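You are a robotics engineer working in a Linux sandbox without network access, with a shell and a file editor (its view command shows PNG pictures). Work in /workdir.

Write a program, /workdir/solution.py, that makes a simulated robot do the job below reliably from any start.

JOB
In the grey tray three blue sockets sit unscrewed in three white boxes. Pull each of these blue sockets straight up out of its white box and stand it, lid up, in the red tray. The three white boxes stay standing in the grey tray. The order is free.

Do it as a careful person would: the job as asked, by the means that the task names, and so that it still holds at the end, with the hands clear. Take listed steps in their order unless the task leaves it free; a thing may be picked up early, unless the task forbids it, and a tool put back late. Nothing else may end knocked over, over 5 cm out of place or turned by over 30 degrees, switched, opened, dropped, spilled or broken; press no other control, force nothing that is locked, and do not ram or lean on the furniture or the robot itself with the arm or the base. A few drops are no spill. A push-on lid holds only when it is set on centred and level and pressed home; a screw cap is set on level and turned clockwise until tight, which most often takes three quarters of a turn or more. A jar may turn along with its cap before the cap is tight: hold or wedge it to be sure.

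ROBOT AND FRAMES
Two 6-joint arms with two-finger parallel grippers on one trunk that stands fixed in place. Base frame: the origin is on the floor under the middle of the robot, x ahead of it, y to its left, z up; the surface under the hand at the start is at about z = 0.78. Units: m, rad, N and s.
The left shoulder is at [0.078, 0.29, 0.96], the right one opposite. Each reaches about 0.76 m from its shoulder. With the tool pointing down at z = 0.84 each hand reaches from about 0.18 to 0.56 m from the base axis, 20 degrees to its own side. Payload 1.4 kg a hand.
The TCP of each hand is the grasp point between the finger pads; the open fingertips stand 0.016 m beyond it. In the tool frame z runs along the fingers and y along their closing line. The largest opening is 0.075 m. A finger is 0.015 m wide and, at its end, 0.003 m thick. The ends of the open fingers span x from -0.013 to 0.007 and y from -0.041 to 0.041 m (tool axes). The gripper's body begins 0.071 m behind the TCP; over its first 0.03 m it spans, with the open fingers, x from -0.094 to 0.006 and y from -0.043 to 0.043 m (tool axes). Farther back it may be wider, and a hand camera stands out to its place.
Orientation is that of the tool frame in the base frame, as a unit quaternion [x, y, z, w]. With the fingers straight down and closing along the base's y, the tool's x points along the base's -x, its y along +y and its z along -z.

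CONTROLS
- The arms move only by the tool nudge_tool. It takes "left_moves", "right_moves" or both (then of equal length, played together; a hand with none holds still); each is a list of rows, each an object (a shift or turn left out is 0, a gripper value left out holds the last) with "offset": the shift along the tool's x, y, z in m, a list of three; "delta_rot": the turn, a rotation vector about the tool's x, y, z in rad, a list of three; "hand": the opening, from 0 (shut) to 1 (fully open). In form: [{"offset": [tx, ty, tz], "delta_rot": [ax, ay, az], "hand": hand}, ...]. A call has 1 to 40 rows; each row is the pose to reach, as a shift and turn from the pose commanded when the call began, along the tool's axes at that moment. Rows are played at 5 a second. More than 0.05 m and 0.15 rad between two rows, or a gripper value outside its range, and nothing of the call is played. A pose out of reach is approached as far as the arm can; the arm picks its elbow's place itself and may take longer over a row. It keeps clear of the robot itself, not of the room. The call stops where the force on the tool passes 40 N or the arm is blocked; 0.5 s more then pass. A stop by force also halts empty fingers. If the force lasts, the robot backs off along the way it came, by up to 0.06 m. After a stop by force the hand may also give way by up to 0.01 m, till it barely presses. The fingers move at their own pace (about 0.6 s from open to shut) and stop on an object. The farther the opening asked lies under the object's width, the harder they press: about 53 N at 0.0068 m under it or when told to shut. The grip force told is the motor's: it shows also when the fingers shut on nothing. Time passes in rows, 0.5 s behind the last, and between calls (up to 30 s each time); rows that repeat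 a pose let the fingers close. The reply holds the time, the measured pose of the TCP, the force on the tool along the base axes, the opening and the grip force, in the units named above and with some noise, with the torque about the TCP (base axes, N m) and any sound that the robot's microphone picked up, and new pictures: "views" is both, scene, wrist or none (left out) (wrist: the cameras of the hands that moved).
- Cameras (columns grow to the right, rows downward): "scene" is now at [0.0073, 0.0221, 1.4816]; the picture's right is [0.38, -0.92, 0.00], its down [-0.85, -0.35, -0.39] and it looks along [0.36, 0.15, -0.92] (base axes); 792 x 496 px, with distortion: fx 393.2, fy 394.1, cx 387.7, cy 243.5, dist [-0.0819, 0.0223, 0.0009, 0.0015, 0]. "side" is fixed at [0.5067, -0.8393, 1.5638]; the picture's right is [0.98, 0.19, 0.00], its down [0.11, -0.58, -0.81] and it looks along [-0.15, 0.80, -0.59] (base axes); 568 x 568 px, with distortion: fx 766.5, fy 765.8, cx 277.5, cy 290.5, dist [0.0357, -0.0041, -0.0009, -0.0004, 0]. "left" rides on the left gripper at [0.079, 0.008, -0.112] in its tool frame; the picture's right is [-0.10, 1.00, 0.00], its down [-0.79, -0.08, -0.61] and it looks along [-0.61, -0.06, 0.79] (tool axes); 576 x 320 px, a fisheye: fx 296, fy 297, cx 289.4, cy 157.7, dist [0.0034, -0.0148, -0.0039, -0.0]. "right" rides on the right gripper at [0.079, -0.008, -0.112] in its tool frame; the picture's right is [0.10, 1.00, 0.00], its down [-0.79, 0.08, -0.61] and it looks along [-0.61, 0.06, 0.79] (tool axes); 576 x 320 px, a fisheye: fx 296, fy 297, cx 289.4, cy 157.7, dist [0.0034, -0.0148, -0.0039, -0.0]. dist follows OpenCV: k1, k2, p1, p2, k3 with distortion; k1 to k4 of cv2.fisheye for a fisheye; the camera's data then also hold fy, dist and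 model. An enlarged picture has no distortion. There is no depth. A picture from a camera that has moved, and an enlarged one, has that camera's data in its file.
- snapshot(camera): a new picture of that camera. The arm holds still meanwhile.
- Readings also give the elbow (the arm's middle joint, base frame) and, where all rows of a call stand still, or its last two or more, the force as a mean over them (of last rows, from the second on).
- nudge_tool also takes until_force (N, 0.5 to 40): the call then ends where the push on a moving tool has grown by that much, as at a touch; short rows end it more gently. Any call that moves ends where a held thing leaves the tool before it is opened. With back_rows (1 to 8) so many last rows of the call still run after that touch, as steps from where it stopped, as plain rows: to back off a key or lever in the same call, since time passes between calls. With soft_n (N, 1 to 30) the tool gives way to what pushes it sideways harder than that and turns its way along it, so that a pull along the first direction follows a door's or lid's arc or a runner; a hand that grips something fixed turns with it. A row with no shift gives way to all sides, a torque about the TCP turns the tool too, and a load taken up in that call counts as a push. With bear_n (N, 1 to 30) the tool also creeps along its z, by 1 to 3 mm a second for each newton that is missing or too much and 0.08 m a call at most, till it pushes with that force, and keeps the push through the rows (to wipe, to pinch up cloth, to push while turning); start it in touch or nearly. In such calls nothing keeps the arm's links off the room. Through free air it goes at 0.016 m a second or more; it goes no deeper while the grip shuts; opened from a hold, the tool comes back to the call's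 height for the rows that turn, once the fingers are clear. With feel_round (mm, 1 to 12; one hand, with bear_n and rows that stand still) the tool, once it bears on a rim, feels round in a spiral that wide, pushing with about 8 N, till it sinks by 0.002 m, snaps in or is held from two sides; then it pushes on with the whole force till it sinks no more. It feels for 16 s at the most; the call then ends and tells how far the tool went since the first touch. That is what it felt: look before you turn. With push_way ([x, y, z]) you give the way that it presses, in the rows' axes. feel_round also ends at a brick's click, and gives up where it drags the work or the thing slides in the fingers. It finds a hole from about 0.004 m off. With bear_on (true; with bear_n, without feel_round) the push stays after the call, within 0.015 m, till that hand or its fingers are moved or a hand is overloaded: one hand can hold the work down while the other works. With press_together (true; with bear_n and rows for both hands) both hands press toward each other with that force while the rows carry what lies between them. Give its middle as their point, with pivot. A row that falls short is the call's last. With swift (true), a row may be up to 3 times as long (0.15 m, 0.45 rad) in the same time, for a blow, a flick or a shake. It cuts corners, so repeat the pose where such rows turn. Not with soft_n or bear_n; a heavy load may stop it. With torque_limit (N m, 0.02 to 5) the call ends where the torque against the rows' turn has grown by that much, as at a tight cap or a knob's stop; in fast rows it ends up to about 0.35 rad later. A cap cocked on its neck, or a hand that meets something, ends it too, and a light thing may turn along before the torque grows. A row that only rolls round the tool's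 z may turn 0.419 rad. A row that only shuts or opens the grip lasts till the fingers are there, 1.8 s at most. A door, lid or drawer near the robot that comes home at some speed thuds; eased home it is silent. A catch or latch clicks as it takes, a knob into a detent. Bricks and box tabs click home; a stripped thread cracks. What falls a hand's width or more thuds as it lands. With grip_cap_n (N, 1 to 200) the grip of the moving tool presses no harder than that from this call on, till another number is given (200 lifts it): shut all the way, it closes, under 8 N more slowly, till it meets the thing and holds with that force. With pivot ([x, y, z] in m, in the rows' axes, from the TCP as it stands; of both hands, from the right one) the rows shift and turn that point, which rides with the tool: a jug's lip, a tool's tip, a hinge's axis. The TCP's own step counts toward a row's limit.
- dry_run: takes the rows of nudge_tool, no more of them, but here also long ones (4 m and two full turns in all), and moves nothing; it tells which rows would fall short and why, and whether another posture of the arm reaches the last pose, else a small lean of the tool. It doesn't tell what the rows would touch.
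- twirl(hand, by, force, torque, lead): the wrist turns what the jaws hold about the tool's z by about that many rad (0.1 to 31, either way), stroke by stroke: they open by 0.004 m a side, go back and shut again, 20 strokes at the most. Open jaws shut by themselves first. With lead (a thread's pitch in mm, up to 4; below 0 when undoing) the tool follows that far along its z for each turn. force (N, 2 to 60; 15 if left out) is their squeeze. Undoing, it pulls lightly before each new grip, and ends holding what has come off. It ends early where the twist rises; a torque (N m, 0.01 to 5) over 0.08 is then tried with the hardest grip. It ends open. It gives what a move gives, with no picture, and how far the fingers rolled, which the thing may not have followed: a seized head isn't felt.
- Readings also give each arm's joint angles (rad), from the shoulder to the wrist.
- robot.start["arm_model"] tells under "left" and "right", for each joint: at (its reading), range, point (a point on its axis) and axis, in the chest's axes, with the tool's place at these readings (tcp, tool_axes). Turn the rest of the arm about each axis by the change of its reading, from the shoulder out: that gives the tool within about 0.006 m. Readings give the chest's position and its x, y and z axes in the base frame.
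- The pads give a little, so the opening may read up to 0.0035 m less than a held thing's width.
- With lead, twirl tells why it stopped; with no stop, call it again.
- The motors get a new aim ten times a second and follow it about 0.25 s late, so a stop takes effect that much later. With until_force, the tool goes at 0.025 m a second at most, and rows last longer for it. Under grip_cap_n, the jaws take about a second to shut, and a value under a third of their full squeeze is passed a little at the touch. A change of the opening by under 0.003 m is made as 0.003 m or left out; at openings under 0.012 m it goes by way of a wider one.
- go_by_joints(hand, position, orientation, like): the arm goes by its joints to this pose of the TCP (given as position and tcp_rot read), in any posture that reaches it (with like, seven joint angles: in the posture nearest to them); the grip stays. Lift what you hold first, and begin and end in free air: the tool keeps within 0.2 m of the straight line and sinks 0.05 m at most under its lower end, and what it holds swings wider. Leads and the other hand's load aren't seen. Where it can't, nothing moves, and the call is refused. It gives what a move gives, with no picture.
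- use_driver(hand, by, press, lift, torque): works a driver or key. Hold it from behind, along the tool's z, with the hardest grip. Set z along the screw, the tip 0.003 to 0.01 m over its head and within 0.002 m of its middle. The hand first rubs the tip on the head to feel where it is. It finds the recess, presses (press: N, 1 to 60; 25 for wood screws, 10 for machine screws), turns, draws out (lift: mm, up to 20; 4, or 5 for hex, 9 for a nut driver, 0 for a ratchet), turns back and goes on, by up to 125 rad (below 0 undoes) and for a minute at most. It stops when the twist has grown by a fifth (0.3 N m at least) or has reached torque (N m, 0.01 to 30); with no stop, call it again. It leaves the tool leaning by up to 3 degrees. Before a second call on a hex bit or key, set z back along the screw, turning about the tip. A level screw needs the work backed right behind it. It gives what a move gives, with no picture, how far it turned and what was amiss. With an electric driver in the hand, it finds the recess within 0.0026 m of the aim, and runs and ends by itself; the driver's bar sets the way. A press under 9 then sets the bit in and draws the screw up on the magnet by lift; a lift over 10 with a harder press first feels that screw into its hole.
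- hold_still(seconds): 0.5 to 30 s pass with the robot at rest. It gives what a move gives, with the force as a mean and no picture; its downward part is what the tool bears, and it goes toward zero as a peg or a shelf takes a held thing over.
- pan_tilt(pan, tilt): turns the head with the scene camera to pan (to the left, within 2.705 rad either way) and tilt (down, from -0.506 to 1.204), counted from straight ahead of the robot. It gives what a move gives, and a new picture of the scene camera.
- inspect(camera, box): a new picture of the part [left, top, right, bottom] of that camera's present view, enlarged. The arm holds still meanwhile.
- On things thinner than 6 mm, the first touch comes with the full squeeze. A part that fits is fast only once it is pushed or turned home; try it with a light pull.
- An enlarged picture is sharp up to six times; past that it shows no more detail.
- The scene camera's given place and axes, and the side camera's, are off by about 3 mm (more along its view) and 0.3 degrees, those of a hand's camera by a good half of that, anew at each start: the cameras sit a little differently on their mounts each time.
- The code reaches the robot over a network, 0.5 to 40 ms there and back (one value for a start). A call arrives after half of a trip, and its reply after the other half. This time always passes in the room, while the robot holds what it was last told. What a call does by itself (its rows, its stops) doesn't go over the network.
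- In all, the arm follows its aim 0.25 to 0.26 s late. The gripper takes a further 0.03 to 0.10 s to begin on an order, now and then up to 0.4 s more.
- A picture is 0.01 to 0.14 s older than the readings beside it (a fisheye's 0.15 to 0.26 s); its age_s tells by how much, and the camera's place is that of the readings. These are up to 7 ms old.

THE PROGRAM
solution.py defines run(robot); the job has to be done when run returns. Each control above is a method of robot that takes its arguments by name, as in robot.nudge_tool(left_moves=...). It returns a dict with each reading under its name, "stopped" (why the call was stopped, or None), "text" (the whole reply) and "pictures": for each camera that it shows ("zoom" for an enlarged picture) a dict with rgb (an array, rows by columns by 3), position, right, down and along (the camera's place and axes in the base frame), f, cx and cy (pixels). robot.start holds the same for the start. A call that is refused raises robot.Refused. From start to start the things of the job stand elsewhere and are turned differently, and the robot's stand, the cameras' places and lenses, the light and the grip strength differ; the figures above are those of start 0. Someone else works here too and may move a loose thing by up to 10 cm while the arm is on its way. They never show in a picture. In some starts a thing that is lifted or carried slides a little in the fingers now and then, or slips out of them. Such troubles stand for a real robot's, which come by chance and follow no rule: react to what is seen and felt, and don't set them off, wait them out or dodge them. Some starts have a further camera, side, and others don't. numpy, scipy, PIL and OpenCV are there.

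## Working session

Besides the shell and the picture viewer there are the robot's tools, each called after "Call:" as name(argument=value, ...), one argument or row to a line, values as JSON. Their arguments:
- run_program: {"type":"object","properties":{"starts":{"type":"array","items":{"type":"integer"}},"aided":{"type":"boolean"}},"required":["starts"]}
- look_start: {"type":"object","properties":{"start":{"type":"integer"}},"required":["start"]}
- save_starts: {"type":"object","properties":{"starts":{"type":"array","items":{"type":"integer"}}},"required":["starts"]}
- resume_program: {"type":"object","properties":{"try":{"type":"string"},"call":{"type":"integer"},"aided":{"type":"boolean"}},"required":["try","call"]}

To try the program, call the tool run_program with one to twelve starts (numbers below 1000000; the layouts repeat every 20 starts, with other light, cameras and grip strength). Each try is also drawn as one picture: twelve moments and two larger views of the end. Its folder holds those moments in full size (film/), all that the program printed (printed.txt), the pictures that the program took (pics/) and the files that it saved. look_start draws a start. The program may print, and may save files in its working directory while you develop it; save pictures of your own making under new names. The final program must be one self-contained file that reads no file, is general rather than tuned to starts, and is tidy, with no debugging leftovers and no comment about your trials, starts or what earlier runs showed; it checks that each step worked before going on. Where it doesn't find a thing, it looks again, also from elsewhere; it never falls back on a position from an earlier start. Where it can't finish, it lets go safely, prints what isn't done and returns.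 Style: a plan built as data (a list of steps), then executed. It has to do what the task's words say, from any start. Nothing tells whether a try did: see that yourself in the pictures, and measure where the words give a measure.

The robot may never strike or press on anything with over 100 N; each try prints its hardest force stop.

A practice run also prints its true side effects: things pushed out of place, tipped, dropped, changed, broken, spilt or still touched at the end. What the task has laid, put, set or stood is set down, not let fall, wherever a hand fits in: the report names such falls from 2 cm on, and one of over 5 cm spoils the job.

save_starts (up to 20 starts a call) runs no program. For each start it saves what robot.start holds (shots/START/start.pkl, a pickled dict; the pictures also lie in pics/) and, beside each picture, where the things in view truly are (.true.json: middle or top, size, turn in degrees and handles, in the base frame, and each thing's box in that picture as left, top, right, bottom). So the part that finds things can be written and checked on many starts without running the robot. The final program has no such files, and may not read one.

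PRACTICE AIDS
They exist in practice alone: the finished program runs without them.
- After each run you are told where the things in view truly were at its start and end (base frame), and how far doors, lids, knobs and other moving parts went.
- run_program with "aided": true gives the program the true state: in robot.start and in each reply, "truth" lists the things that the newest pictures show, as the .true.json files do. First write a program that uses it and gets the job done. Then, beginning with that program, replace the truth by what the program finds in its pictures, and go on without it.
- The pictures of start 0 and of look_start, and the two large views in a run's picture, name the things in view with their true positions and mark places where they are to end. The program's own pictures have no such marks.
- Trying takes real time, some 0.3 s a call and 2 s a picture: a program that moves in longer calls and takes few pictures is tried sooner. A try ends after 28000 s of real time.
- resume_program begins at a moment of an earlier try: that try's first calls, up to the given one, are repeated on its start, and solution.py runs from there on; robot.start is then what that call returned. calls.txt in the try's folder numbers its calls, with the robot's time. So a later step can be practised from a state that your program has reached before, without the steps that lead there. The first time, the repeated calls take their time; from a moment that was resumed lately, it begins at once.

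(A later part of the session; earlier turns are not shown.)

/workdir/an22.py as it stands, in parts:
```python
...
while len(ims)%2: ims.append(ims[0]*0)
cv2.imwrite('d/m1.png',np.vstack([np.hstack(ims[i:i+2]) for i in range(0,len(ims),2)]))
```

Call:
run_program(
  starts=[70100,81202,92304,13406,24508,35610,46712,57814,68916,79018],
)

```text
start 70100: the program ran to its end; ended at 172 s after 113 calls; force stops 0; side effects: none; picture: runs/022_start70100/film.png
truly, at the start (base frame, m): lidded socket middle [0.489, 0.044, 0.819], turned -90.0 degrees; red reject tray top [0.345, 0.067, 0.783], turned 93.0 degrees; lidded socket middle [0.566, -0.037, 0.819], turned -90.0 degrees; lidded socket middle [0.566, 0.117, 0.819], turned -90.0 degrees; red reject tray middle [0.345, 0.067, 0.795], turned 93.0 degrees; socket lid middle [0.487, 0.044, 0.836], turned to -0.0 degrees (shut 0.0, open 115.0); socket box middle [0.488, 0.04, 0.804], turned -90.0 degrees; socket lid middle [0.564, -0.037, 0.836], turned to -0.0 degrees (shut 0.0, open 115.0); socket box middle [0.565, -0.035, 0.804], turned -90.0 degrees; grey parts tray middle [0.53, 0.04, 0.787], turned -90.0 degrees; socket lid middle [0.564, 0.117, 0.836], turned to -0.0 degrees (shut 0.0, open 115.0); socket box middle [0.565, 0.115, 0.804], turned -90.0 degrees; cross-head screwdriver middle [0.62, 0.384, 0.792], turned -96.0 degrees; parts scale tare button middle [0.589, -0.37, 0.799], slid to -0.0 (shut 0.0, open 0.002)
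truly, at the end (base frame, m): lidded socket middle [0.371, 0.019, 0.801], turned -88.0 degrees; red reject tray top [0.345, 0.067, 0.783], turned 93.0 degrees; lidded socket middle [0.329, 0.065, 0.801], turned -56.0 degrees; lidded socket middle [0.367, 0.117, 0.801], turned -88.0 degrees; socket lid middle [0.365, 0.117, 0.818], turned to -0.0 degrees (shut 0.0, open 115.0); socket lid middle [0.327, 0.064, 0.818], turned to -0.0 degrees (shut 0.0, open 115.0); red reject tray middle [0.345, 0.067, 0.795], turned 93.0 degrees; parts scale tare button middle [0.589, -0.37, 0.799], slid to -0.0 (shut 0.0, open 0.002); socket lid middle [0.369, 0.019, 0.818], turned to -0.0 degrees (shut 0.0, open 115.0); cross-head screwdriver middle [0.62, 0.384, 0.792], turned -96.0 degrees; socket box middle [0.565, 0.115, 0.804], turned -90.0 degrees; socket box middle [0.488, 0.039, 0.804], turned -90.0 degrees; grey parts tray middle [0.53, 0.04, 0.787], turned -90.0 degrees; parts scale middle [0.675, -0.315, 0.789], turned -90.0 degrees; socket box middle [0.565, -0.036, 0.804], turned -90.0 degrees; socket lid middle [0.651, 0.512, 0.805], turned to -0.0 degrees (shut 0.0, open 115.0)
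truly, parts that move: socket lid turns from 0 (shut) to 115 (open) degrees: -0 at the start, -0 to -0 on the way, -0 at the end; socket lid turns from 0 (shut) to 115 (open) degrees: -0 at the start, -0 to -0 on the way, -0 at the end; socket lid turns from 0 (shut) to 115 (open) degrees: -0 at the start, -0 to -0 on the way, -0 at the end; parts scale tare button slides from 0 (shut) to 2 (open) mm: -0 at the start, -0 to -0 on the way, -0 at the end; socket lid turns from 0 (shut) to 115 (open) degrees: -0 at the start, -0 to -0 on the way, -0 at the end; gasket carton right flap turns from -90 (shut) to 0 (open) degrees: 0 at the start, 0 to 0 on the way, 0 at the end; gasket carton front flap turns from -90 (shut) to 8 (open) degrees: 8 at the start, 8 to 8 on the way, 8 at the end; socket lid turns from 0 (shut) to 115 (open) degrees: -0 at the start, -0 to -0 on the way, -0 at the end
Done: the 3 sockets stand in the red tray.

start 81202: the program ran to its end; ended at 163 s after 108 calls; force stops 0; side effects: none; picture: runs/022_start81202/film.png
truly, at the start (base frame, m): lidded socket middle [0.439, 0.094, 0.819], turned -90.0 degrees; red reject tray top [0.318, 0.041, 0.783], turned 93.0 degrees; lidded socket middle [0.516, 0.013, 0.819], turned -90.0 degrees; lidded socket middle [0.516, 0.167, 0.819], turned -90.0 degrees; socket lid middle [0.437, 0.094, 0.836], turned to -0.0 degrees (shut 0.0, open 115.0); red reject tray middle [0.318, 0.041, 0.795], turned 93.0 degrees; socket box middle [0.438, 0.09, 0.804], turned -90.0 degrees; socket lid middle [0.514, 0.013, 0.836], turned to -0.0 degrees (shut 0.0, open 115.0); socket lid middle [0.514, 0.167, 0.836], turned to -0.0 degrees (shut 0.0, open 115.0); socket box middle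 [0.515, 0.015, 0.804], turned -90.0 degrees; grey parts tray middle [0.48, 0.09, 0.787], turned -90.0 degrees; socket box middle [0.515, 0.165, 0.804], turned -90.0 degrees; parts scale tare button middle [0.539, -0.32, 0.799], slid to -0.0 (shut 0.0, open 0.002); parts scale middle [0.625, -0.265, 0.789], turned -90.0 degrees; cross-head screwdriver middle [0.57, 0.434, 0.792], turned -96.0 degrees
truly, at the end (base frame, m): lidded socket middle [0.345, -0.006, 0.801], turned -87.0 degrees; red reject tray top [0.318, 0.041, 0.783], turned 93.0 degrees; lidded socket middle [0.301, 0.04, 0.801], turned -116.0 degrees; lidded socket middle [0.339, 0.091, 0.801], turned -87.0 degrees; socket lid middle [0.337, 0.091, 0.818], turned to -0.0 degrees (shut 0.0, open 115.0); parts scale tare button middle [0.539, -0.32, 0.799], slid to -0.0 (shut 0.0, open 0.002); socket lid middle [0.299, 0.041, 0.818], turned to -0.0 degrees (shut 0.0, open 115.0); socket box middle [0.515, 0.165, 0.804], turned -90.0 degrees; cross-head screwdriver middle [0.57, 0.434, 0.792], turned -96.0 degrees; socket box middle [0.438, 0.09, 0.804], turned -90.0 degrees; red reject tray middle [0.318, 0.041, 0.795], turned 93.0 degrees; socket lid middle [0.343, -0.006, 0.818], turned to -0.0 degrees (shut 0.0, open 115.0); grey parts tray middle [0.48, 0.09, 0.787], turned -90.0 degrees; parts scale middle [0.625, -0.265, 0.789], turned -90.0 degrees; bin for finished sockets middle [0.63, -0.455, 0.842], turned -90.0 degrees; gasket carton front flap middle [0.678, 0.373, 0.858], turned to 8.0 degrees (shut -90.0, open 8.0)
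truly, parts that move: socket lid turns from 0 (shut) to 115 (open) degrees: -0 at the start, -0 to -0 on the way, -0 at the end; socket lid turns from 0 (shut) to 115 (open) degrees: -0 at the start, -0 to -0 on the way, -0 at the end; socket lid turns from 0 (shut) to 115 (open) degrees: -0 at the start, -0 to -0 on the way, -0 at the end; parts scale tare button slides from 0 (shut) to 2 (open) mm: -0 at the start, -0 to -0 on the way, -0 at the end; gasket carton front flap turns from -90 (shut) to 8 (open) degrees: 8 at the start, 8 to 8 on the way, 8 at the end; gasket carton right flap turns from -90 (shut) to 0 (open) degrees: 0 at the start, 0 to 0 on the way, 0 at the end; socket lid turns from 0 (shut) to 115 (open) degrees: -0 at the start, -0 to -0 on the way, -0 at the end; socket lid turns from 0 (shut) to 115 (open) degrees: -0 at the start, -0 to -0 on the way, -0 at the end
Done: the 3 sockets stand in the red tray.

start 92304: the program ran to its end; ended at 171 s after 109 calls; force stops 0; side effects: none; picture: runs/022_start92304/film.png
truly, at the start (base frame, m): lidded socket middle [0.439, 0.044, 0.819], turned -90.0 degrees; red reject tray top [0.297, 0.11, 0.783], turned -83.0 degrees; lidded socket middle [0.516, -0.037, 0.819], turned -90.0 degrees; lidded socket middle [0.516, 0.117, 0.819], turned -90.0 degrees; red reject tray middle [0.297, 0.11, 0.795], turned -83.0 degrees; socket lid middle [0.437, 0.044, 0.836], turned to -0.0 degrees (shut 0.0, open 115.0); socket lid middle [0.514, 0.117, 0.836], turned to -0.0 degrees (shut 0.0, open 115.0); socket box middle [0.438, 0.04, 0.804], turned -90.0 degrees; socket box middle [0.515, 0.115, 0.804], turned -90.0 degrees; grey parts tray middle [0.48, 0.04, 0.787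], turned -90.0 degrees; socket lid middle [0.514, -0.037, 0.836], turned to -0.0 degrees (shut 0.0, open 115.0); cross-head screwdriver middle [0.57, 0.384, 0.792], turned -96.0 degrees; socket box middle [0.515, -0.035, 0.804], turned -90.0 degrees; gasket carton front flap middle [0.678, 0.323, 0.858], turned to 8.0 degrees (shut -90.0, open 8.0); gasket carton right flap middle [0.715, 0.251, 0.855], turned to 0.0 degrees (shut -90.0, open 0.0); socket lid middle [0.601, 0.512, 0.805], turned to -0.0 degrees (shut 0.0, open 115.0)
truly, at the end (base frame, m): lidded socket middle [0.326, 0.064, 0.801], turned -83.0 degrees; red reject tray top [0.297, 0.11, 0.783], turned -83.0 degrees; lidded socket middle [0.316, 0.162, 0.801], turned -84.0 degrees; lidded socket middle [0.281, 0.11, 0.801], turned -117.0 degrees; socket lid middle [0.314, 0.162, 0.818], turned to -0.0 degrees (shut 0.0, open 115.0); socket lid middle [0.279, 0.111, 0.818], turned to -0.0 degrees (shut 0.0, open 115.0); red reject tray middle [0.297, 0.11, 0.795], turned -83.0 degrees; socket lid middle [0.324, 0.064, 0.818], turned to -0.0 degrees (shut 0.0, open 115.0); parts scale tare button middle [0.539, -0.37, 0.799], slid to -0.0 (shut 0.0, open 0.002); cross-head screwdriver middle [0.57, 0.384, 0.792], turned -96.0 degrees; socket box middle [0.515, 0.115, 0.804], turned -90.0 degrees; socket box middle [0.438, 0.041, 0.804], turned -90.0 degrees; grey parts tray middle [0.48, 0.04, 0.787], turned -90.0 degrees; parts scale middle [0.625, -0.315, 0.789], turned -90.0 degrees; gasket carton front flap middle [0.678, 0.323, 0.858], turned to 8.0 degrees (shut -90.0, open 8.0); socket lid middle [0.601, 0.512, 0.805], turned to -0.0 degrees (shut 0.0, open 115.0)
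truly, parts that move: socket lid turns from 0 (shut) to 115 (open) degrees: -0 at the start, -0 to -0 on the way, -0 at the end; socket lid turns from 0 (shut) to 115 (open) degrees: -0 at the start, -0 to -0 on the way, -0 at the end; socket lid turns from 0 (shut) to 115 (open) degrees: -0 at the start, -0 to -0 on the way, -0 at the end; gasket carton front flap turns from -90 (shut) to 8 (open) degrees: 8 at the start, 8 to 8 on the way, 8 at the end; gasket carton right flap turns from -90 (shut) to 0 (open) degrees: 0 at the start, 0 to 0 on the way, 0 at the end; socket lid turns from 0 (shut) to 115 (open) degrees: -0 at the start, -0 to -0 on the way, -0 at the end; parts scale tare button slides from 0 (shut) to 2 (open) mm: -0 at the start, -0 to -0 on the way, -0 at the end; socket lid turns from 0 (shut) to 115 (open) degrees: -0 at the start, -0 to -0 on the way, -0 at the end
Done: the 3 sockets stand in the red tray.

start 13406: the program ran to its end; ended at 166 s after 113 calls; force stops 0; side effects: none; picture: runs/022_start13406/film.png
truly, at the start (base frame, m): lidded socket middle [0.439, 0.044, 0.819], turned -90.0 degrees; red reject tray top [0.314, 0.116, 0.783], turned 86.0 degrees; lidded socket middle [0.516, -0.037, 0.819], turned -90.0 degrees; lidded socket middle [0.516, 0.117, 0.819], turned -90.0 degrees; red reject tray middle [0.314, 0.116, 0.795], turned 86.0 degrees; socket lid middle [0.514, 0.117, 0.836], turned to -0.0 degrees (shut 0.0, open 115.0); socket lid middle [0.437, 0.044, 0.836], turned to -0.0 degrees (shut 0.0, open 115.0); socket lid middle [0.514, -0.037, 0.836], turned to -0.0 degrees (shut 0.0, open 115.0); socket box middle [0.515, 0.115, 0.804], turned -90.0 degrees; socket box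 middle [0.438, 0.04, 0.804], turned -90.0 degrees; socket box middle [0.515, -0.035, 0.804], turned -90.0 degrees; grey parts tray middle [0.48, 0.04, 0.787], turned -90.0 degrees; cross-head screwdriver middle [0.57, 0.384, 0.792], turned -96.0 degrees; gasket carton front flap middle [0.678, 0.323, 0.858], turned to 8.0 degrees (shut -90.0, open 8.0); gasket carton right flap middle [0.715, 0.251, 0.855], turned to 0.0 degrees (shut -90.0, open 0.0); parts scale tare button middle [0.539, -0.37, 0.799], slid to -0.0 (shut 0.0, open 0.002)
truly, at the end (base frame, m): lidded socket middle [0.341, 0.164, 0.801], turned -95.0 degrees; red reject tray top [0.314, 0.116, 0.783], turned 86.0 degrees; lidded socket middle [0.334, 0.066, 0.801], turned -94.0 degrees; lidded socket middle [0.298, 0.118, 0.801], turned -126.0 degrees; socket lid middle [0.339, 0.164, 0.818], turned to -0.0 degrees (shut 0.0, open 115.0); socket lid middle [0.296, 0.119, 0.818], turned to -0.0 degrees (shut 0.0, open 115.0); red reject tray middle [0.314, 0.116, 0.795], turned 86.0 degrees; socket lid middle [0.332, 0.066, 0.818], turned to -0.0 degrees (shut 0.0, open 115.0); parts scale tare button middle [0.539, -0.37, 0.799], slid to -0.0 (shut 0.0, open 0.002); cross-head screwdriver middle [0.57, 0.384, 0.792], turned -96.0 degrees; socket box middle [0.515, 0.115, 0.804], turned -90.0 degrees; socket box middle [0.438, 0.041, 0.804], turned -90.0 degrees; parts scale middle [0.625, -0.315, 0.789], turned -90.0 degrees; grey parts tray middle [0.48, 0.04, 0.787], turned -90.0 degrees; socket lid middle [0.601, 0.512, 0.805], turned to -0.0 degrees (shut 0.0, open 115.0); gasket carton front flap middle [0.678, 0.323, 0.858], turned to 8.0 degrees (shut -90.0, open 8.0)
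truly, parts that move: socket lid turns from 0 (shut) to 115 (open) degrees: -0 at the start, -0 to -0 on the way, -0 at the end; socket lid turns from 0 (shut) to 115 (open) degrees: -0 at the start, -0 to -0 on the way, -0 at the end; socket lid turns from 0 (shut) to 115 (open) degrees: -0 at the start, -0 to -0 on the way, -0 at the end; gasket carton front flap turns from -90 (shut) to 8 (open) degrees: 8 at the start, 8 to 8 on the way, 8 at the end; gasket carton right flap turns from -90 (shut) to 0 (open) degrees: 0 at the start, 0 to 0 on the way, 0 at the end; parts scale tare button slides from 0 (shut) to 2 (open) mm: -0 at the start, -0 to -0 on the way, -0 at the end; socket lid turns from 0 (shut) to 115 (open) degrees: -0 at the start, -0 to -0 on the way, -0 at the end; socket lid turns from 0 (shut) to 115 (open) degrees: -0 at the start, -0 to -0 on the way, -0 at the end
Done: the 3 sockets stand in the red tray.

start 24508: the program ran to its end; ended at 185 s after 115 calls; force stops 0; side effects: none; picture: runs/022_start24508/film.png
truly, at the start (base frame, m): lidded socket middle [0.539, -0.006, 0.819], turned -90.0 degrees; red reject tray top [0.391, 0.085, 0.783], turned 0.0 degrees; lidded socket middle [0.616, -0.087, 0.819], turned -90.0 degrees; lidded socket middle [0.616, 0.067, 0.819], turned -90.0 degrees; red reject tray middle [0.391, 0.085, 0.795], turned 0.0 degrees; socket lid middle [0.537, -0.006, 0.836], turned to -0.0 degrees (shut 0.0, open 115.0); socket box middle [0.538, -0.01, 0.804], turned -90.0 degrees; socket lid middle [0.614, -0.087, 0.836], turned to -0.0 degrees (shut 0.0, open 115.0); grey parts tray middle [0.58, -0.01, 0.787], turned -90.0 degrees; socket box middle [0.615, -0.085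, 0.804], turned -90.0 degrees; socket lid middle [0.614, 0.067, 0.836], turned to -0.0 degrees (shut 0.0, open 115.0); socket box middle [0.615, 0.065, 0.804], turned -90.0 degrees; cross-head screwdriver middle [0.67, 0.334, 0.792], turned -96.0 degrees
truly, at the end (base frame, m): lidded socket middle [0.44, 0.061, 0.801], turned -90.0 degrees; red reject tray top [0.391, 0.085, 0.783], turned 0.0 degrees; lidded socket middle [0.389, 0.101, 0.801], turned -60.0 degrees; lidded socket middle [0.344, 0.058, 0.801], turned -89.0 degrees; socket lid middle [0.388, 0.1, 0.818], turned to -0.0 degrees (shut 0.0, open 115.0); socket lid middle [0.342, 0.058, 0.818], turned to -0.0 degrees (shut 0.0, open 115.0); red reject tray middle [0.391, 0.085, 0.795], turned 0.0 degrees; socket lid middle [0.438, 0.061, 0.818], turned to -0.0 degrees (shut 0.0, open 115.0); parts scale tare button middle [0.639, -0.42, 0.799], slid to -0.0 (shut 0.0, open 0.002); cross-head screwdriver middle [0.67, 0.334, 0.792], turned -96.0 degrees; socket box middle [0.538, -0.01, 0.804], turned -90.0 degrees; socket box middle [0.615, -0.085, 0.804], turned -90.0 degrees
truly, parts that move: socket lid turns from 0 (shut) to 115 (open) degrees: -0 at the start, -0 to -0 on the way, -0 at the end; socket lid turns from 0 (shut) to 115 (open) degrees: -0 at the start, -0 to -0 on the way, -0 at the end; socket lid turns from 0 (shut) to 115 (open) degrees: -0 at the start, -0 to -0 on the way, -0 at the end; parts scale tare button slides from 0 (shut) to 2 (open) mm: -0 at the start, -0 to -0 on the way, -0 at the end; gasket carton right flap turns from -90 (shut) to 0 (open) degrees: 0 at the start, 0 to 0 on the way, 0 at the end; gasket carton front flap turns from -90 (shut) to 8 (open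) degrees: 8 at the start, 8 to 8 on the way, 8 at the end; socket lid turns from 0 (shut) to 115 (open) degrees: -0 at the start, -0 to -0 on the way, -0 at the end; socket lid turns from 0 (shut) to 115 (open) degrees: -0 at the start, -0 to -0 on the way, -0 at the end
Done: the 3 sockets stand in the red tray.

start 35610: the program ran to its end; ended at 208 s after 148 calls; force stops 0; side effects: none; picture: runs/022_start35610/film.png
truly, at the start (base frame, m): lidded socket middle [0.439, 0.044, 0.819], turned -90.0 degrees; red reject tray top [0.308, 0.015, 0.783], turned 102.0 degrees; lidded socket middle [0.516, -0.037, 0.819], turned -90.0 degrees; lidded socket middle [0.516, 0.117, 0.819], turned -90.0 degrees; red reject tray middle [0.308, 0.015, 0.795], turned 102.0 degrees; socket lid middle [0.437, 0.044, 0.836], turned to -0.0 degrees (shut 0.0, open 115.0); socket box middle [0.438, 0.04, 0.804], turned -90.0 degrees; socket lid middle [0.514, -0.037, 0.836], turned to -0.0 degrees (shut 0.0, open 115.0); socket lid middle [0.514, 0.117, 0.836], turned to -0.0 degrees (shut 0.0, open 115.0); socket box middle [0.515, -0.035, 0.804], turned -90.0 degrees; socket box middle [0.515, 0.115, 0.804], turned -90.0 degrees; grey parts tray middle [0.48, 0.04, 0.787], turned -90.0 degrees; cross-head screwdriver middle [0.57, 0.384, 0.792], turned -96.0 degrees; parts scale tare button middle [0.539, -0.37, 0.799], slid to -0.0 (shut 0.0, open 0.002); parts scale middle [0.625, -0.315, 0.789], turned -90.0 degrees; gasket carton front flap middle [0.678, 0.323, 0.858], turned to 8.0 degrees (shut -90.0, open 8.0)
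truly, at the end (base frame, m): lidded socket middle [0.34, -0.029, 0.801], turned -167.0 degrees; red reject tray top [0.308, 0.015, 0.783], turned 102.0 degrees; lidded socket middle [0.293, 0.009, 0.801], turned -47.0 degrees; lidded socket middle [0.323, 0.069, 0.801], turned -77.0 degrees; socket lid middle [0.321, 0.068, 0.818], turned to -0.0 degrees (shut 0.0, open 115.0); parts scale tare button middle [0.539, -0.37, 0.799], slid to -0.0 (shut 0.0, open 0.002); cross-head screwdriver middle [0.57, 0.384, 0.792], turned -96.0 degrees; socket lid middle [0.291, 0.008, 0.818], turned to -0.0 degrees (shut 0.0, open 115.0); socket box middle [0.515, 0.115, 0.804], turned -90.0 degrees; red reject tray middle [0.308, 0.015, 0.795], turned 102.0 degrees; socket box middle [0.438, 0.042, 0.804], turned -90.0 degrees; socket lid middle [0.34, -0.027, 0.818], turned to -0.0 degrees (shut 0.0, open 115.0); parts scale middle [0.625, -0.315, 0.789], turned -90.0 degrees; grey parts tray middle [0.48, 0.04, 0.787], turned -90.0 degrees; gasket carton front flap middle [0.678, 0.323, 0.858], turned to 8.0 degrees (shut -90.0, open 8.0); socket lid middle [0.601, 0.512, 0.805], turned to -0.0 degrees (shut 0.0, open 115.0)
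truly, parts that move: socket lid turns from 0 (shut) to 115 (open) degrees: -0 at the start, -0 to -0 on the way, -0 at the end; socket lid turns from 0 (shut) to 115 (open) degrees: -0 at the start, -0 to -0 on the way, -0 at the end; socket lid turns from 0 (shut) to 115 (open) degrees: -0 at the start, -0 to -0 on the way, -0 at the end; parts scale tare button slides from 0 (shut) to 2 (open) mm: -0 at the start, -0 to -0 on the way, -0 at the end; gasket carton front flap turns from -90 (shut) to 8 (open) degrees: 8 at the start, 8 to 8 on the way, 8 at the end; socket lid turns from 0 (shut) to 115 (open) degrees: -0 at the start, -0 to -0 on the way, -0 at the end; gasket carton right flap turns from -90 (shut) to 0 (open) degrees: 0 at the start, 0 to 0 on the way, 0 at the end; socket lid turns from 0 (shut) to 115 (open) degrees: -0 at the start, -0 to -0 on the way, -0 at the end
Done: the 3 sockets stand in the red tray.

start 46712: the program ran to its end; ended at 180 s after 120 calls; force stops 0; side effects: none; picture: runs/022_start46712/film.png
truly, at the start (base frame, m): lidded socket middle [0.489, 0.044, 0.819], turned -90.0 degrees; red reject tray top [0.336, 0.029, 0.783], turned -98.0 degrees; lidded socket middle [0.566, -0.037, 0.819], turned -90.0 degrees; lidded socket middle [0.566, 0.117, 0.819], turned -90.0 degrees; red reject tray middle [0.336, 0.029, 0.795], turned -98.0 degrees; socket lid middle [0.487, 0.044, 0.836], turned to -0.0 degrees (shut 0.0, open 115.0); socket box middle [0.488, 0.04, 0.804], turned -90.0 degrees; socket lid middle [0.564, -0.037, 0.836], turned to -0.0 degrees (shut 0.0, open 115.0); socket box middle [0.565, -0.035, 0.804], turned -90.0 degrees; grey parts tray middle [0.53, 0.04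, 0.787], turned -90.0 degrees; socket lid middle [0.564, 0.117, 0.836], turned to -0.0 degrees (shut 0.0, open 115.0); socket box middle [0.565, 0.115, 0.804], turned -90.0 degrees; parts scale tare button middle [0.589, -0.37, 0.799], slid to -0.0 (shut 0.0, open 0.002); cross-head screwdriver middle [0.62, 0.384, 0.792], turned -96.0 degrees; parts scale middle [0.675, -0.315, 0.789], turned -90.0 degrees
truly, at the end (base frame, m): lidded socket middle [0.366, 0.074, 0.801], turned -99.0 degrees; red reject tray top [0.336, 0.029, 0.783], turned -98.0 degrees; lidded socket middle [0.32, 0.029, 0.801], turned -65.0 degrees; lidded socket middle [0.352, -0.024, 0.801], turned -99.0 degrees; socket lid middle [0.364, 0.074, 0.818], turned to -0.0 degrees (shut 0.0, open 115.0); socket lid middle [0.318, 0.029, 0.818], turned to -0.0 degrees (shut 0.0, open 115.0); socket lid middle [0.35, -0.023, 0.818], turned to -0.0 degrees (shut 0.0, open 115.0); parts scale tare button middle [0.589, -0.37, 0.799], slid to -0.0 (shut 0.0, open 0.002); red reject tray middle [0.336, 0.029, 0.795], turned -98.0 degrees; cross-head screwdriver middle [0.62, 0.384, 0.792], turned -96.0 degrees; socket box middle [0.565, 0.115, 0.804], turned -90.0 degrees; socket box middle [0.488, 0.042, 0.804], turned -90.0 degrees; screw middle [0.63, 0.521, 0.824], turned 91.0 degrees; grey parts tray middle [0.53, 0.04, 0.787], turned -90.0 degrees; parts scale middle [0.675, -0.315, 0.789], turned -90.0 degrees; socket box middle [0.565, -0.035, 0.804], turned -90.0 degrees
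truly, parts that move: socket lid turns from 0 (shut) to 115 (open) degrees: -0 at the start, -0 to -0 on the way, -0 at the end; socket lid turns from 0 (shut) to 115 (open) degrees: -0 at the start, -0 to -0 on the way, -0 at the end; socket lid turns from 0 (shut) to 115 (open) degrees: -0 at the start, -0 to -0 on the way, -0 at the end; parts scale tare button slides from 0 (shut) to 2 (open) mm: -0 at the start, -0 to -0 on the way, -0 at the end; socket lid turns from 0 (shut) to 115 (open) degrees: -0 at the start, -0 to -0 on the way, -0 at the end; gasket carton right flap turns from -90 (shut) to 0 (open) degrees: 0 at the start, 0 to 0 on the way, 0 at the end; gasket carton front flap turns from -90 (shut) to 8 (open) degrees: 8 at the start, 8 to 8 on the way, 8 at the end; socket lid turns from 0 (shut) to 115 (open) degrees: -0 at the start, -0 to -0 on the way, -0 at the end
Done: the 3 sockets stand in the red tray.

start 57814: the program ran to its end; ended at 193 s after 124 calls; force stops 0; side effects: none; picture: runs/022_start57814/film.png
truly, at the start (base frame, m): lidded socket middle [0.539, 0.044, 0.819], turned -90.0 degrees; red reject tray top [0.398, -0.09, 0.783], turned -106.0 degrees; lidded socket middle [0.616, -0.037, 0.819], turned -90.0 degrees; lidded socket middle [0.616, 0.117, 0.819], turned -90.0 degrees; red reject tray middle [0.398, -0.09, 0.795], turned -106.0 degrees; socket lid middle [0.537, 0.044, 0.836], turned to -0.0 degrees (shut 0.0, open 115.0); socket box middle [0.538, 0.04, 0.804], turned -90.0 degrees; socket lid middle [0.614, -0.037, 0.836], turned to -0.0 degrees (shut 0.0, open 115.0); socket lid middle [0.614, 0.117, 0.836], turned to -0.0 degrees (shut 0.0, open 115.0); socket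 box middle [0.615, -0.035, 0.804], turned -90.0 degrees; grey parts tray middle [0.58, 0.04, 0.787], turned -90.0 degrees; socket box middle [0.615, 0.115, 0.804], turned -90.0 degrees; cross-head screwdriver middle [0.67, 0.384, 0.792], turned -96.0 degrees; parts scale tare button middle [0.639, -0.37, 0.799], slid to -0.0 (shut 0.0, open 0.002)
truly, at the end (base frame, m): lidded socket middle [0.435, -0.05, 0.801], turned -106.0 degrees; red reject tray top [0.398, -0.09, 0.783], turned -106.0 degrees; lidded socket middle [0.382, -0.088, 0.801], turned -73.0 degrees; lidded socket middle [0.407, -0.143, 0.801], turned -106.0 degrees; socket lid middle [0.405, -0.143, 0.818], turned to -0.0 degrees (shut 0.0, open 115.0); socket lid middle [0.38, -0.089, 0.818], turned to -0.0 degrees (shut 0.0, open 115.0); red reject tray middle [0.398, -0.09, 0.795], turned -106.0 degrees; socket lid middle [0.433, -0.049, 0.818], turned to -0.0 degrees (shut 0.0, open 115.0); parts scale tare button middle [0.639, -0.37, 0.799], slid to -0.0 (shut 0.0, open 0.002); cross-head screwdriver middle [0.67, 0.384, 0.792], turned -96.0 degrees; socket box middle [0.538, 0.041, 0.804], turned -90.0 degrees; socket box middle [0.615, 0.115, 0.804], turned -90.0 degrees
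truly, parts that move: socket lid turns from 0 (shut) to 115 (open) degrees: -0 at the start, -0 to -0 on the way, -0 at the end; socket lid turns from 0 (shut) to 115 (open) degrees: -0 at the start, -0 to -0 on the way, -0 at the end; socket lid turns from 0 (shut) to 115 (open) degrees: -0 at the start, -0 to -0 on the way, -0 at the end; parts scale tare button slides from 0 (shut) to 2 (open) mm: -0 at the start, -0 to -0 on the way, -0 at the end; gasket carton right flap turns from -90 (shut) to 0 (open) degrees: 0 at the start, 0 to 0 on the way, 0 at the end; gasket carton front flap turns from -90 (shut) to 8 (open) degrees: 8 at the start, 8 to 8 on the way, 8 at the end; socket lid turns from 0 (shut) to 115 (open) degrees: -0 at the start, -0 to -0 on the way, -0 at the end; socket lid turns from 0 (shut) to 115 (open) degrees: -0 at the start, -0 to -0 on the way, -0 at the end
Done: the 3 sockets stand in the red tray.

start 68916: the program ran to its end; ended at 174 s after 114 calls; force stops 0; side effects: none; picture: runs/022_start68916/film.png
truly, at the start (base frame, m): lidded socket middle [0.489, 0.094, 0.819], turned -90.0 degrees; red reject tray top [0.365, 0.114, 0.783], turned 83.0 degrees; lidded socket middle [0.566, 0.013, 0.819], turned -90.0 degrees; lidded socket middle [0.566, 0.167, 0.819], turned -90.0 degrees; red reject tray middle [0.365, 0.114, 0.795], turned 83.0 degrees; socket lid middle [0.487, 0.094, 0.836], turned to -0.0 degrees (shut 0.0, open 115.0); socket box middle [0.488, 0.09, 0.804], turned -90.0 degrees; socket lid middle [0.564, 0.167, 0.836], turned to -0.0 degrees (shut 0.0, open 115.0); socket box middle [0.565, 0.165, 0.804], turned -90.0 degrees; grey parts tray middle [0.53, 0.09, 0.787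], turned -90.0 degrees; socket lid middle [0.564, 0.013, 0.836], turned to -0.0 degrees (shut 0.0, open 115.0); socket box middle [0.565, 0.015, 0.804], turned -90.0 degrees; cross-head screwdriver middle [0.62, 0.434, 0.792], turned -96.0 degrees; gasket carton front flap middle [0.728, 0.373, 0.858], turned to 8.0 degrees (shut -90.0, open 8.0); parts scale tare button middle [0.589, -0.32, 0.799], slid to -0.0 (shut 0.0, open 0.002)
truly, at the end (base frame, m): lidded socket middle [0.395, 0.159, 0.801], turned -98.0 degrees; red reject tray top [0.365, 0.114, 0.783], turned 83.0 degrees; lidded socket middle [0.382, 0.063, 0.801], turned -97.0 degrees; lidded socket middle [0.349, 0.117, 0.801], turned -129.0 degrees; socket lid middle [0.393, 0.159, 0.818], turned to -0.0 degrees (shut 0.0, open 115.0); socket lid middle [0.347, 0.118, 0.818], turned to -0.0 degrees (shut 0.0, open 115.0); red reject tray middle [0.365, 0.114, 0.795], turned 83.0 degrees; socket lid middle [0.38, 0.063, 0.818], turned to -0.0 degrees (shut 0.0, open 115.0); parts scale tare button middle [0.589, -0.32, 0.799], slid to -0.0 (shut 0.0, open 0.002); socket box middle [0.488, 0.09, 0.804], turned -90.0 degrees; socket box middle [0.565, 0.165, 0.804], turned -90.0 degrees; cross-head screwdriver middle [0.62, 0.434, 0.792], turned -96.0 degrees; grey parts tray middle [0.53, 0.09, 0.787], turned -90.0 degrees; parts scale middle [0.675, -0.265, 0.789], turned -90.0 degrees; bin for finished sockets middle [0.68, -0.455, 0.842], turned -90.0 degrees
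truly, parts that move: socket lid turns from 0 (shut) to 115 (open) degrees: -0 at the start, -0 to -0 on the way, -0 at the end; socket lid turns from 0 (shut) to 115 (open) degrees: -0 at the start, -0 to -0 on the way, -0 at the end; socket lid turns from 0 (shut) to 115 (open) degrees: -0 at the start, -0 to -0 on the way, -0 at the end; gasket carton front flap turns from -90 (shut) to 8 (open) degrees: 8 at the start, 8 to 8 on the way, 8 at the end; parts scale tare button slides from 0 (shut) to 2 (open) mm: -0 at the start, -0 to -0 on the way, -0 at the end; gasket carton right flap turns from -90 (shut) to 0 (open) degrees: 0 at the start, 0 to 0 on the way, 0 at the end; socket lid turns from 0 (shut) to 115 (open) degrees: -0 at the start, -0 to -0 on the way, -0 at the end; socket lid turns from 0 (shut) to 115 (open) degrees: -0 at the start, -0 to -0 on the way, -0 at the end
Done: the 3 sockets stand in the red tray.

start 79018: the program ran to its end; ended at 182 s after 117 calls; force stops 0; side effects: none; picture: runs/022_start79018/film.png
truly, at the start (base frame, m): lidded socket middle [0.539, -0.006, 0.819], turned -90.0 degrees; red reject tray top [0.383, -0.06, 0.783], turned 96.0 degrees; lidded socket middle [0.616, -0.087, 0.819], turned -90.0 degrees; lidded socket middle [0.616, 0.067, 0.819], turned -90.0 degrees; red reject tray middle [0.383, -0.06, 0.795], turned 96.0 degrees; socket lid middle [0.537, -0.006, 0.836], turned to -0.0 degrees (shut 0.0, open 115.0); socket box middle [0.538, -0.01, 0.804], turned -90.0 degrees; socket lid middle [0.614, 0.067, 0.836], turned to -0.0 degrees (shut 0.0, open 115.0); socket box middle [0.615, 0.065, 0.804], turned -90.0 degrees; grey parts tray middle [0.58, -0.01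, 0.787], turned -90.0 degrees; socket lid middle [0.614, -0.087, 0.836], turned to -0.0 degrees (shut 0.0, open 115.0); socket box middle [0.615, -0.085, 0.804], turned -90.0 degrees; cross-head screwdriver middle [0.67, 0.334, 0.792], turned -96.0 degrees
truly, at the end (base frame, m): lidded socket middle [0.412, -0.107, 0.801], turned -83.0 degrees; red reject tray top [0.383, -0.06, 0.783], turned 96.0 degrees; lidded socket middle [0.401, -0.009, 0.801], turned -84.0 degrees; lidded socket middle [0.366, -0.062, 0.801], turned -117.0 degrees; socket lid middle [0.41, -0.107, 0.818], turned to -0.0 degrees (shut 0.0, open 115.0); socket lid middle [0.365, -0.061, 0.818], turned to -0.0 degrees (shut 0.0, open 115.0); red reject tray middle [0.383, -0.06, 0.795], turned 96.0 degrees; socket lid middle [0.399, -0.009, 0.818], turned to -0.0 degrees (shut 0.0, open 115.0); parts scale tare button middle [0.639, -0.42, 0.799], slid to -0.0 (shut 0.0, open 0.002); cross-head screwdriver middle [0.67, 0.334, 0.792], turned -96.0 degrees; socket box middle [0.538, -0.01, 0.804], turned -90.0 degrees; socket box middle [0.615, -0.085, 0.804], turned -90.0 degrees
truly, parts that move: socket lid turns from 0 (shut) to 115 (open) degrees: -0 at the start, -0 to -0 on the way, -0 at the end; socket lid turns from 0 (shut) to 115 (open) degrees: -0 at the start, -0 to -0 on the way, -0 at the end; socket lid turns from 0 (shut) to 115 (open) degrees: -0 at the start, -0 to -0 on the way, -0 at the end; parts scale tare button slides from 0 (shut) to 2 (open) mm: -0 at the start, -0 to -0 on the way, -0 at the end; gasket carton right flap turns from -90 (shut) to 0 (open) degrees: 0 at the start, 0 to 0 on the way, 0 at the end; gasket carton front flap turns from -90 (shut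) to 8 (open) degrees: 8 at the start, 8 to 8 on the way, 8 at the end; socket lid turns from 0 (shut) to 115 (open) degrees: -0 at the start, -0 to -0 on the way, -0 at the end; socket lid turns from 0 (shut) to 115 (open) degrees: -0 at the start, -0 to -0 on the way, -0 at the end
Done: the 3 sockets stand in the red tray.
```

```bash
cd /workdir; ls runs/022_start24508/film | tr '\n' ' '; python - <<'E'
import cv2,glob,numpy as np
ims=[]
for d in sorted(glob.glob('runs/022_*')):
    f=sorted(glob.glob(d+'/pics/*zoom*.png'))
    import json
    c=[]
    for p in f[-3:]:
        im=cv2.imread(p); r=((im[...,2].astype(int)-im[...,1]>50)).mean(); c.append((r,p))
    im=cv2.imread(max(c)[1]); h,w=im.shape[:2]; im=im[int(.12*h):int(.88*h),w//2-int(.42*h):w//2+int(.42*h)]
    im=cv2.resize(im,(290,262),interpolation=cv2.INTER_AREA); cv2.putText(im,d[-5:],(4,16),0,.55,(0,0,0),2); ims.append(im)
cv2.imwrite('d/m1.png',np.vstack([np.hstack(ims[:5]),np.hstack(ims[5:])]))
E
```

```text
00_0s.png 01_18s.png 02_30s.png 03_49s.png 04_66s.png 05_79s.png 06_99s.png 07_112s.png 08_131s.png 09_154s.png 10_174s.png 11_185s.png 
```

View /workdir/d/m1.png

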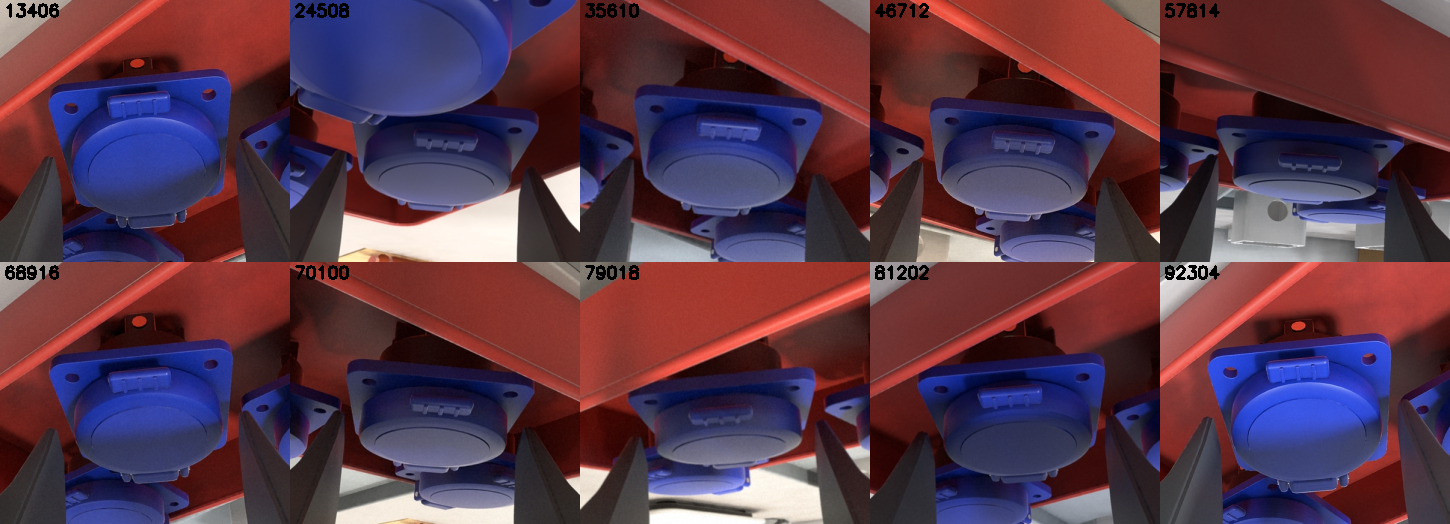

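```bash
cd /workdir; ls runs/022_start24508/pics | grep png | tail -4 | tr '\n' ' '; cat > endpics.py <<'E'
import cv2,glob,sys,numpy as np
ims=[]
for d in sorted(glob.glob(f'runs/{sys.argv[1]}_*')):
    f=sorted(glob.glob(d+'/pics/*scene*.png'))[-1]
    im=cv2.imread(f); m=(im[...,2].astype(int)-np.maximum(im[...,1],im[...,0])>45).astype(np.uint8)
    n,l,s,c=cv2.connectedComponentsWithStats(m); x,y=c[1+s[1:,4].argmax()].astype(int)
    im=np.pad(im,((200,200),(200,200),(0,0)))[y+200-170:y+200+70,x+200-125:x+200+125]
    im=cv2.resize(im,(290,278),interpolation=cv2.INTER_CUBIC); cv2.putText(im,d[-5:],(4,270),0,.55,(0,255,255),2); ims.append(im)
cv2.imwrite('d/m1.png',np.vstack([np.hstack(ims[:5]),np.hstack(ims[5:])]))
E
python endpics.py 022
```

```text
127_right.png 133_zoom.png 138_scene.png 139_zoom.png 
```

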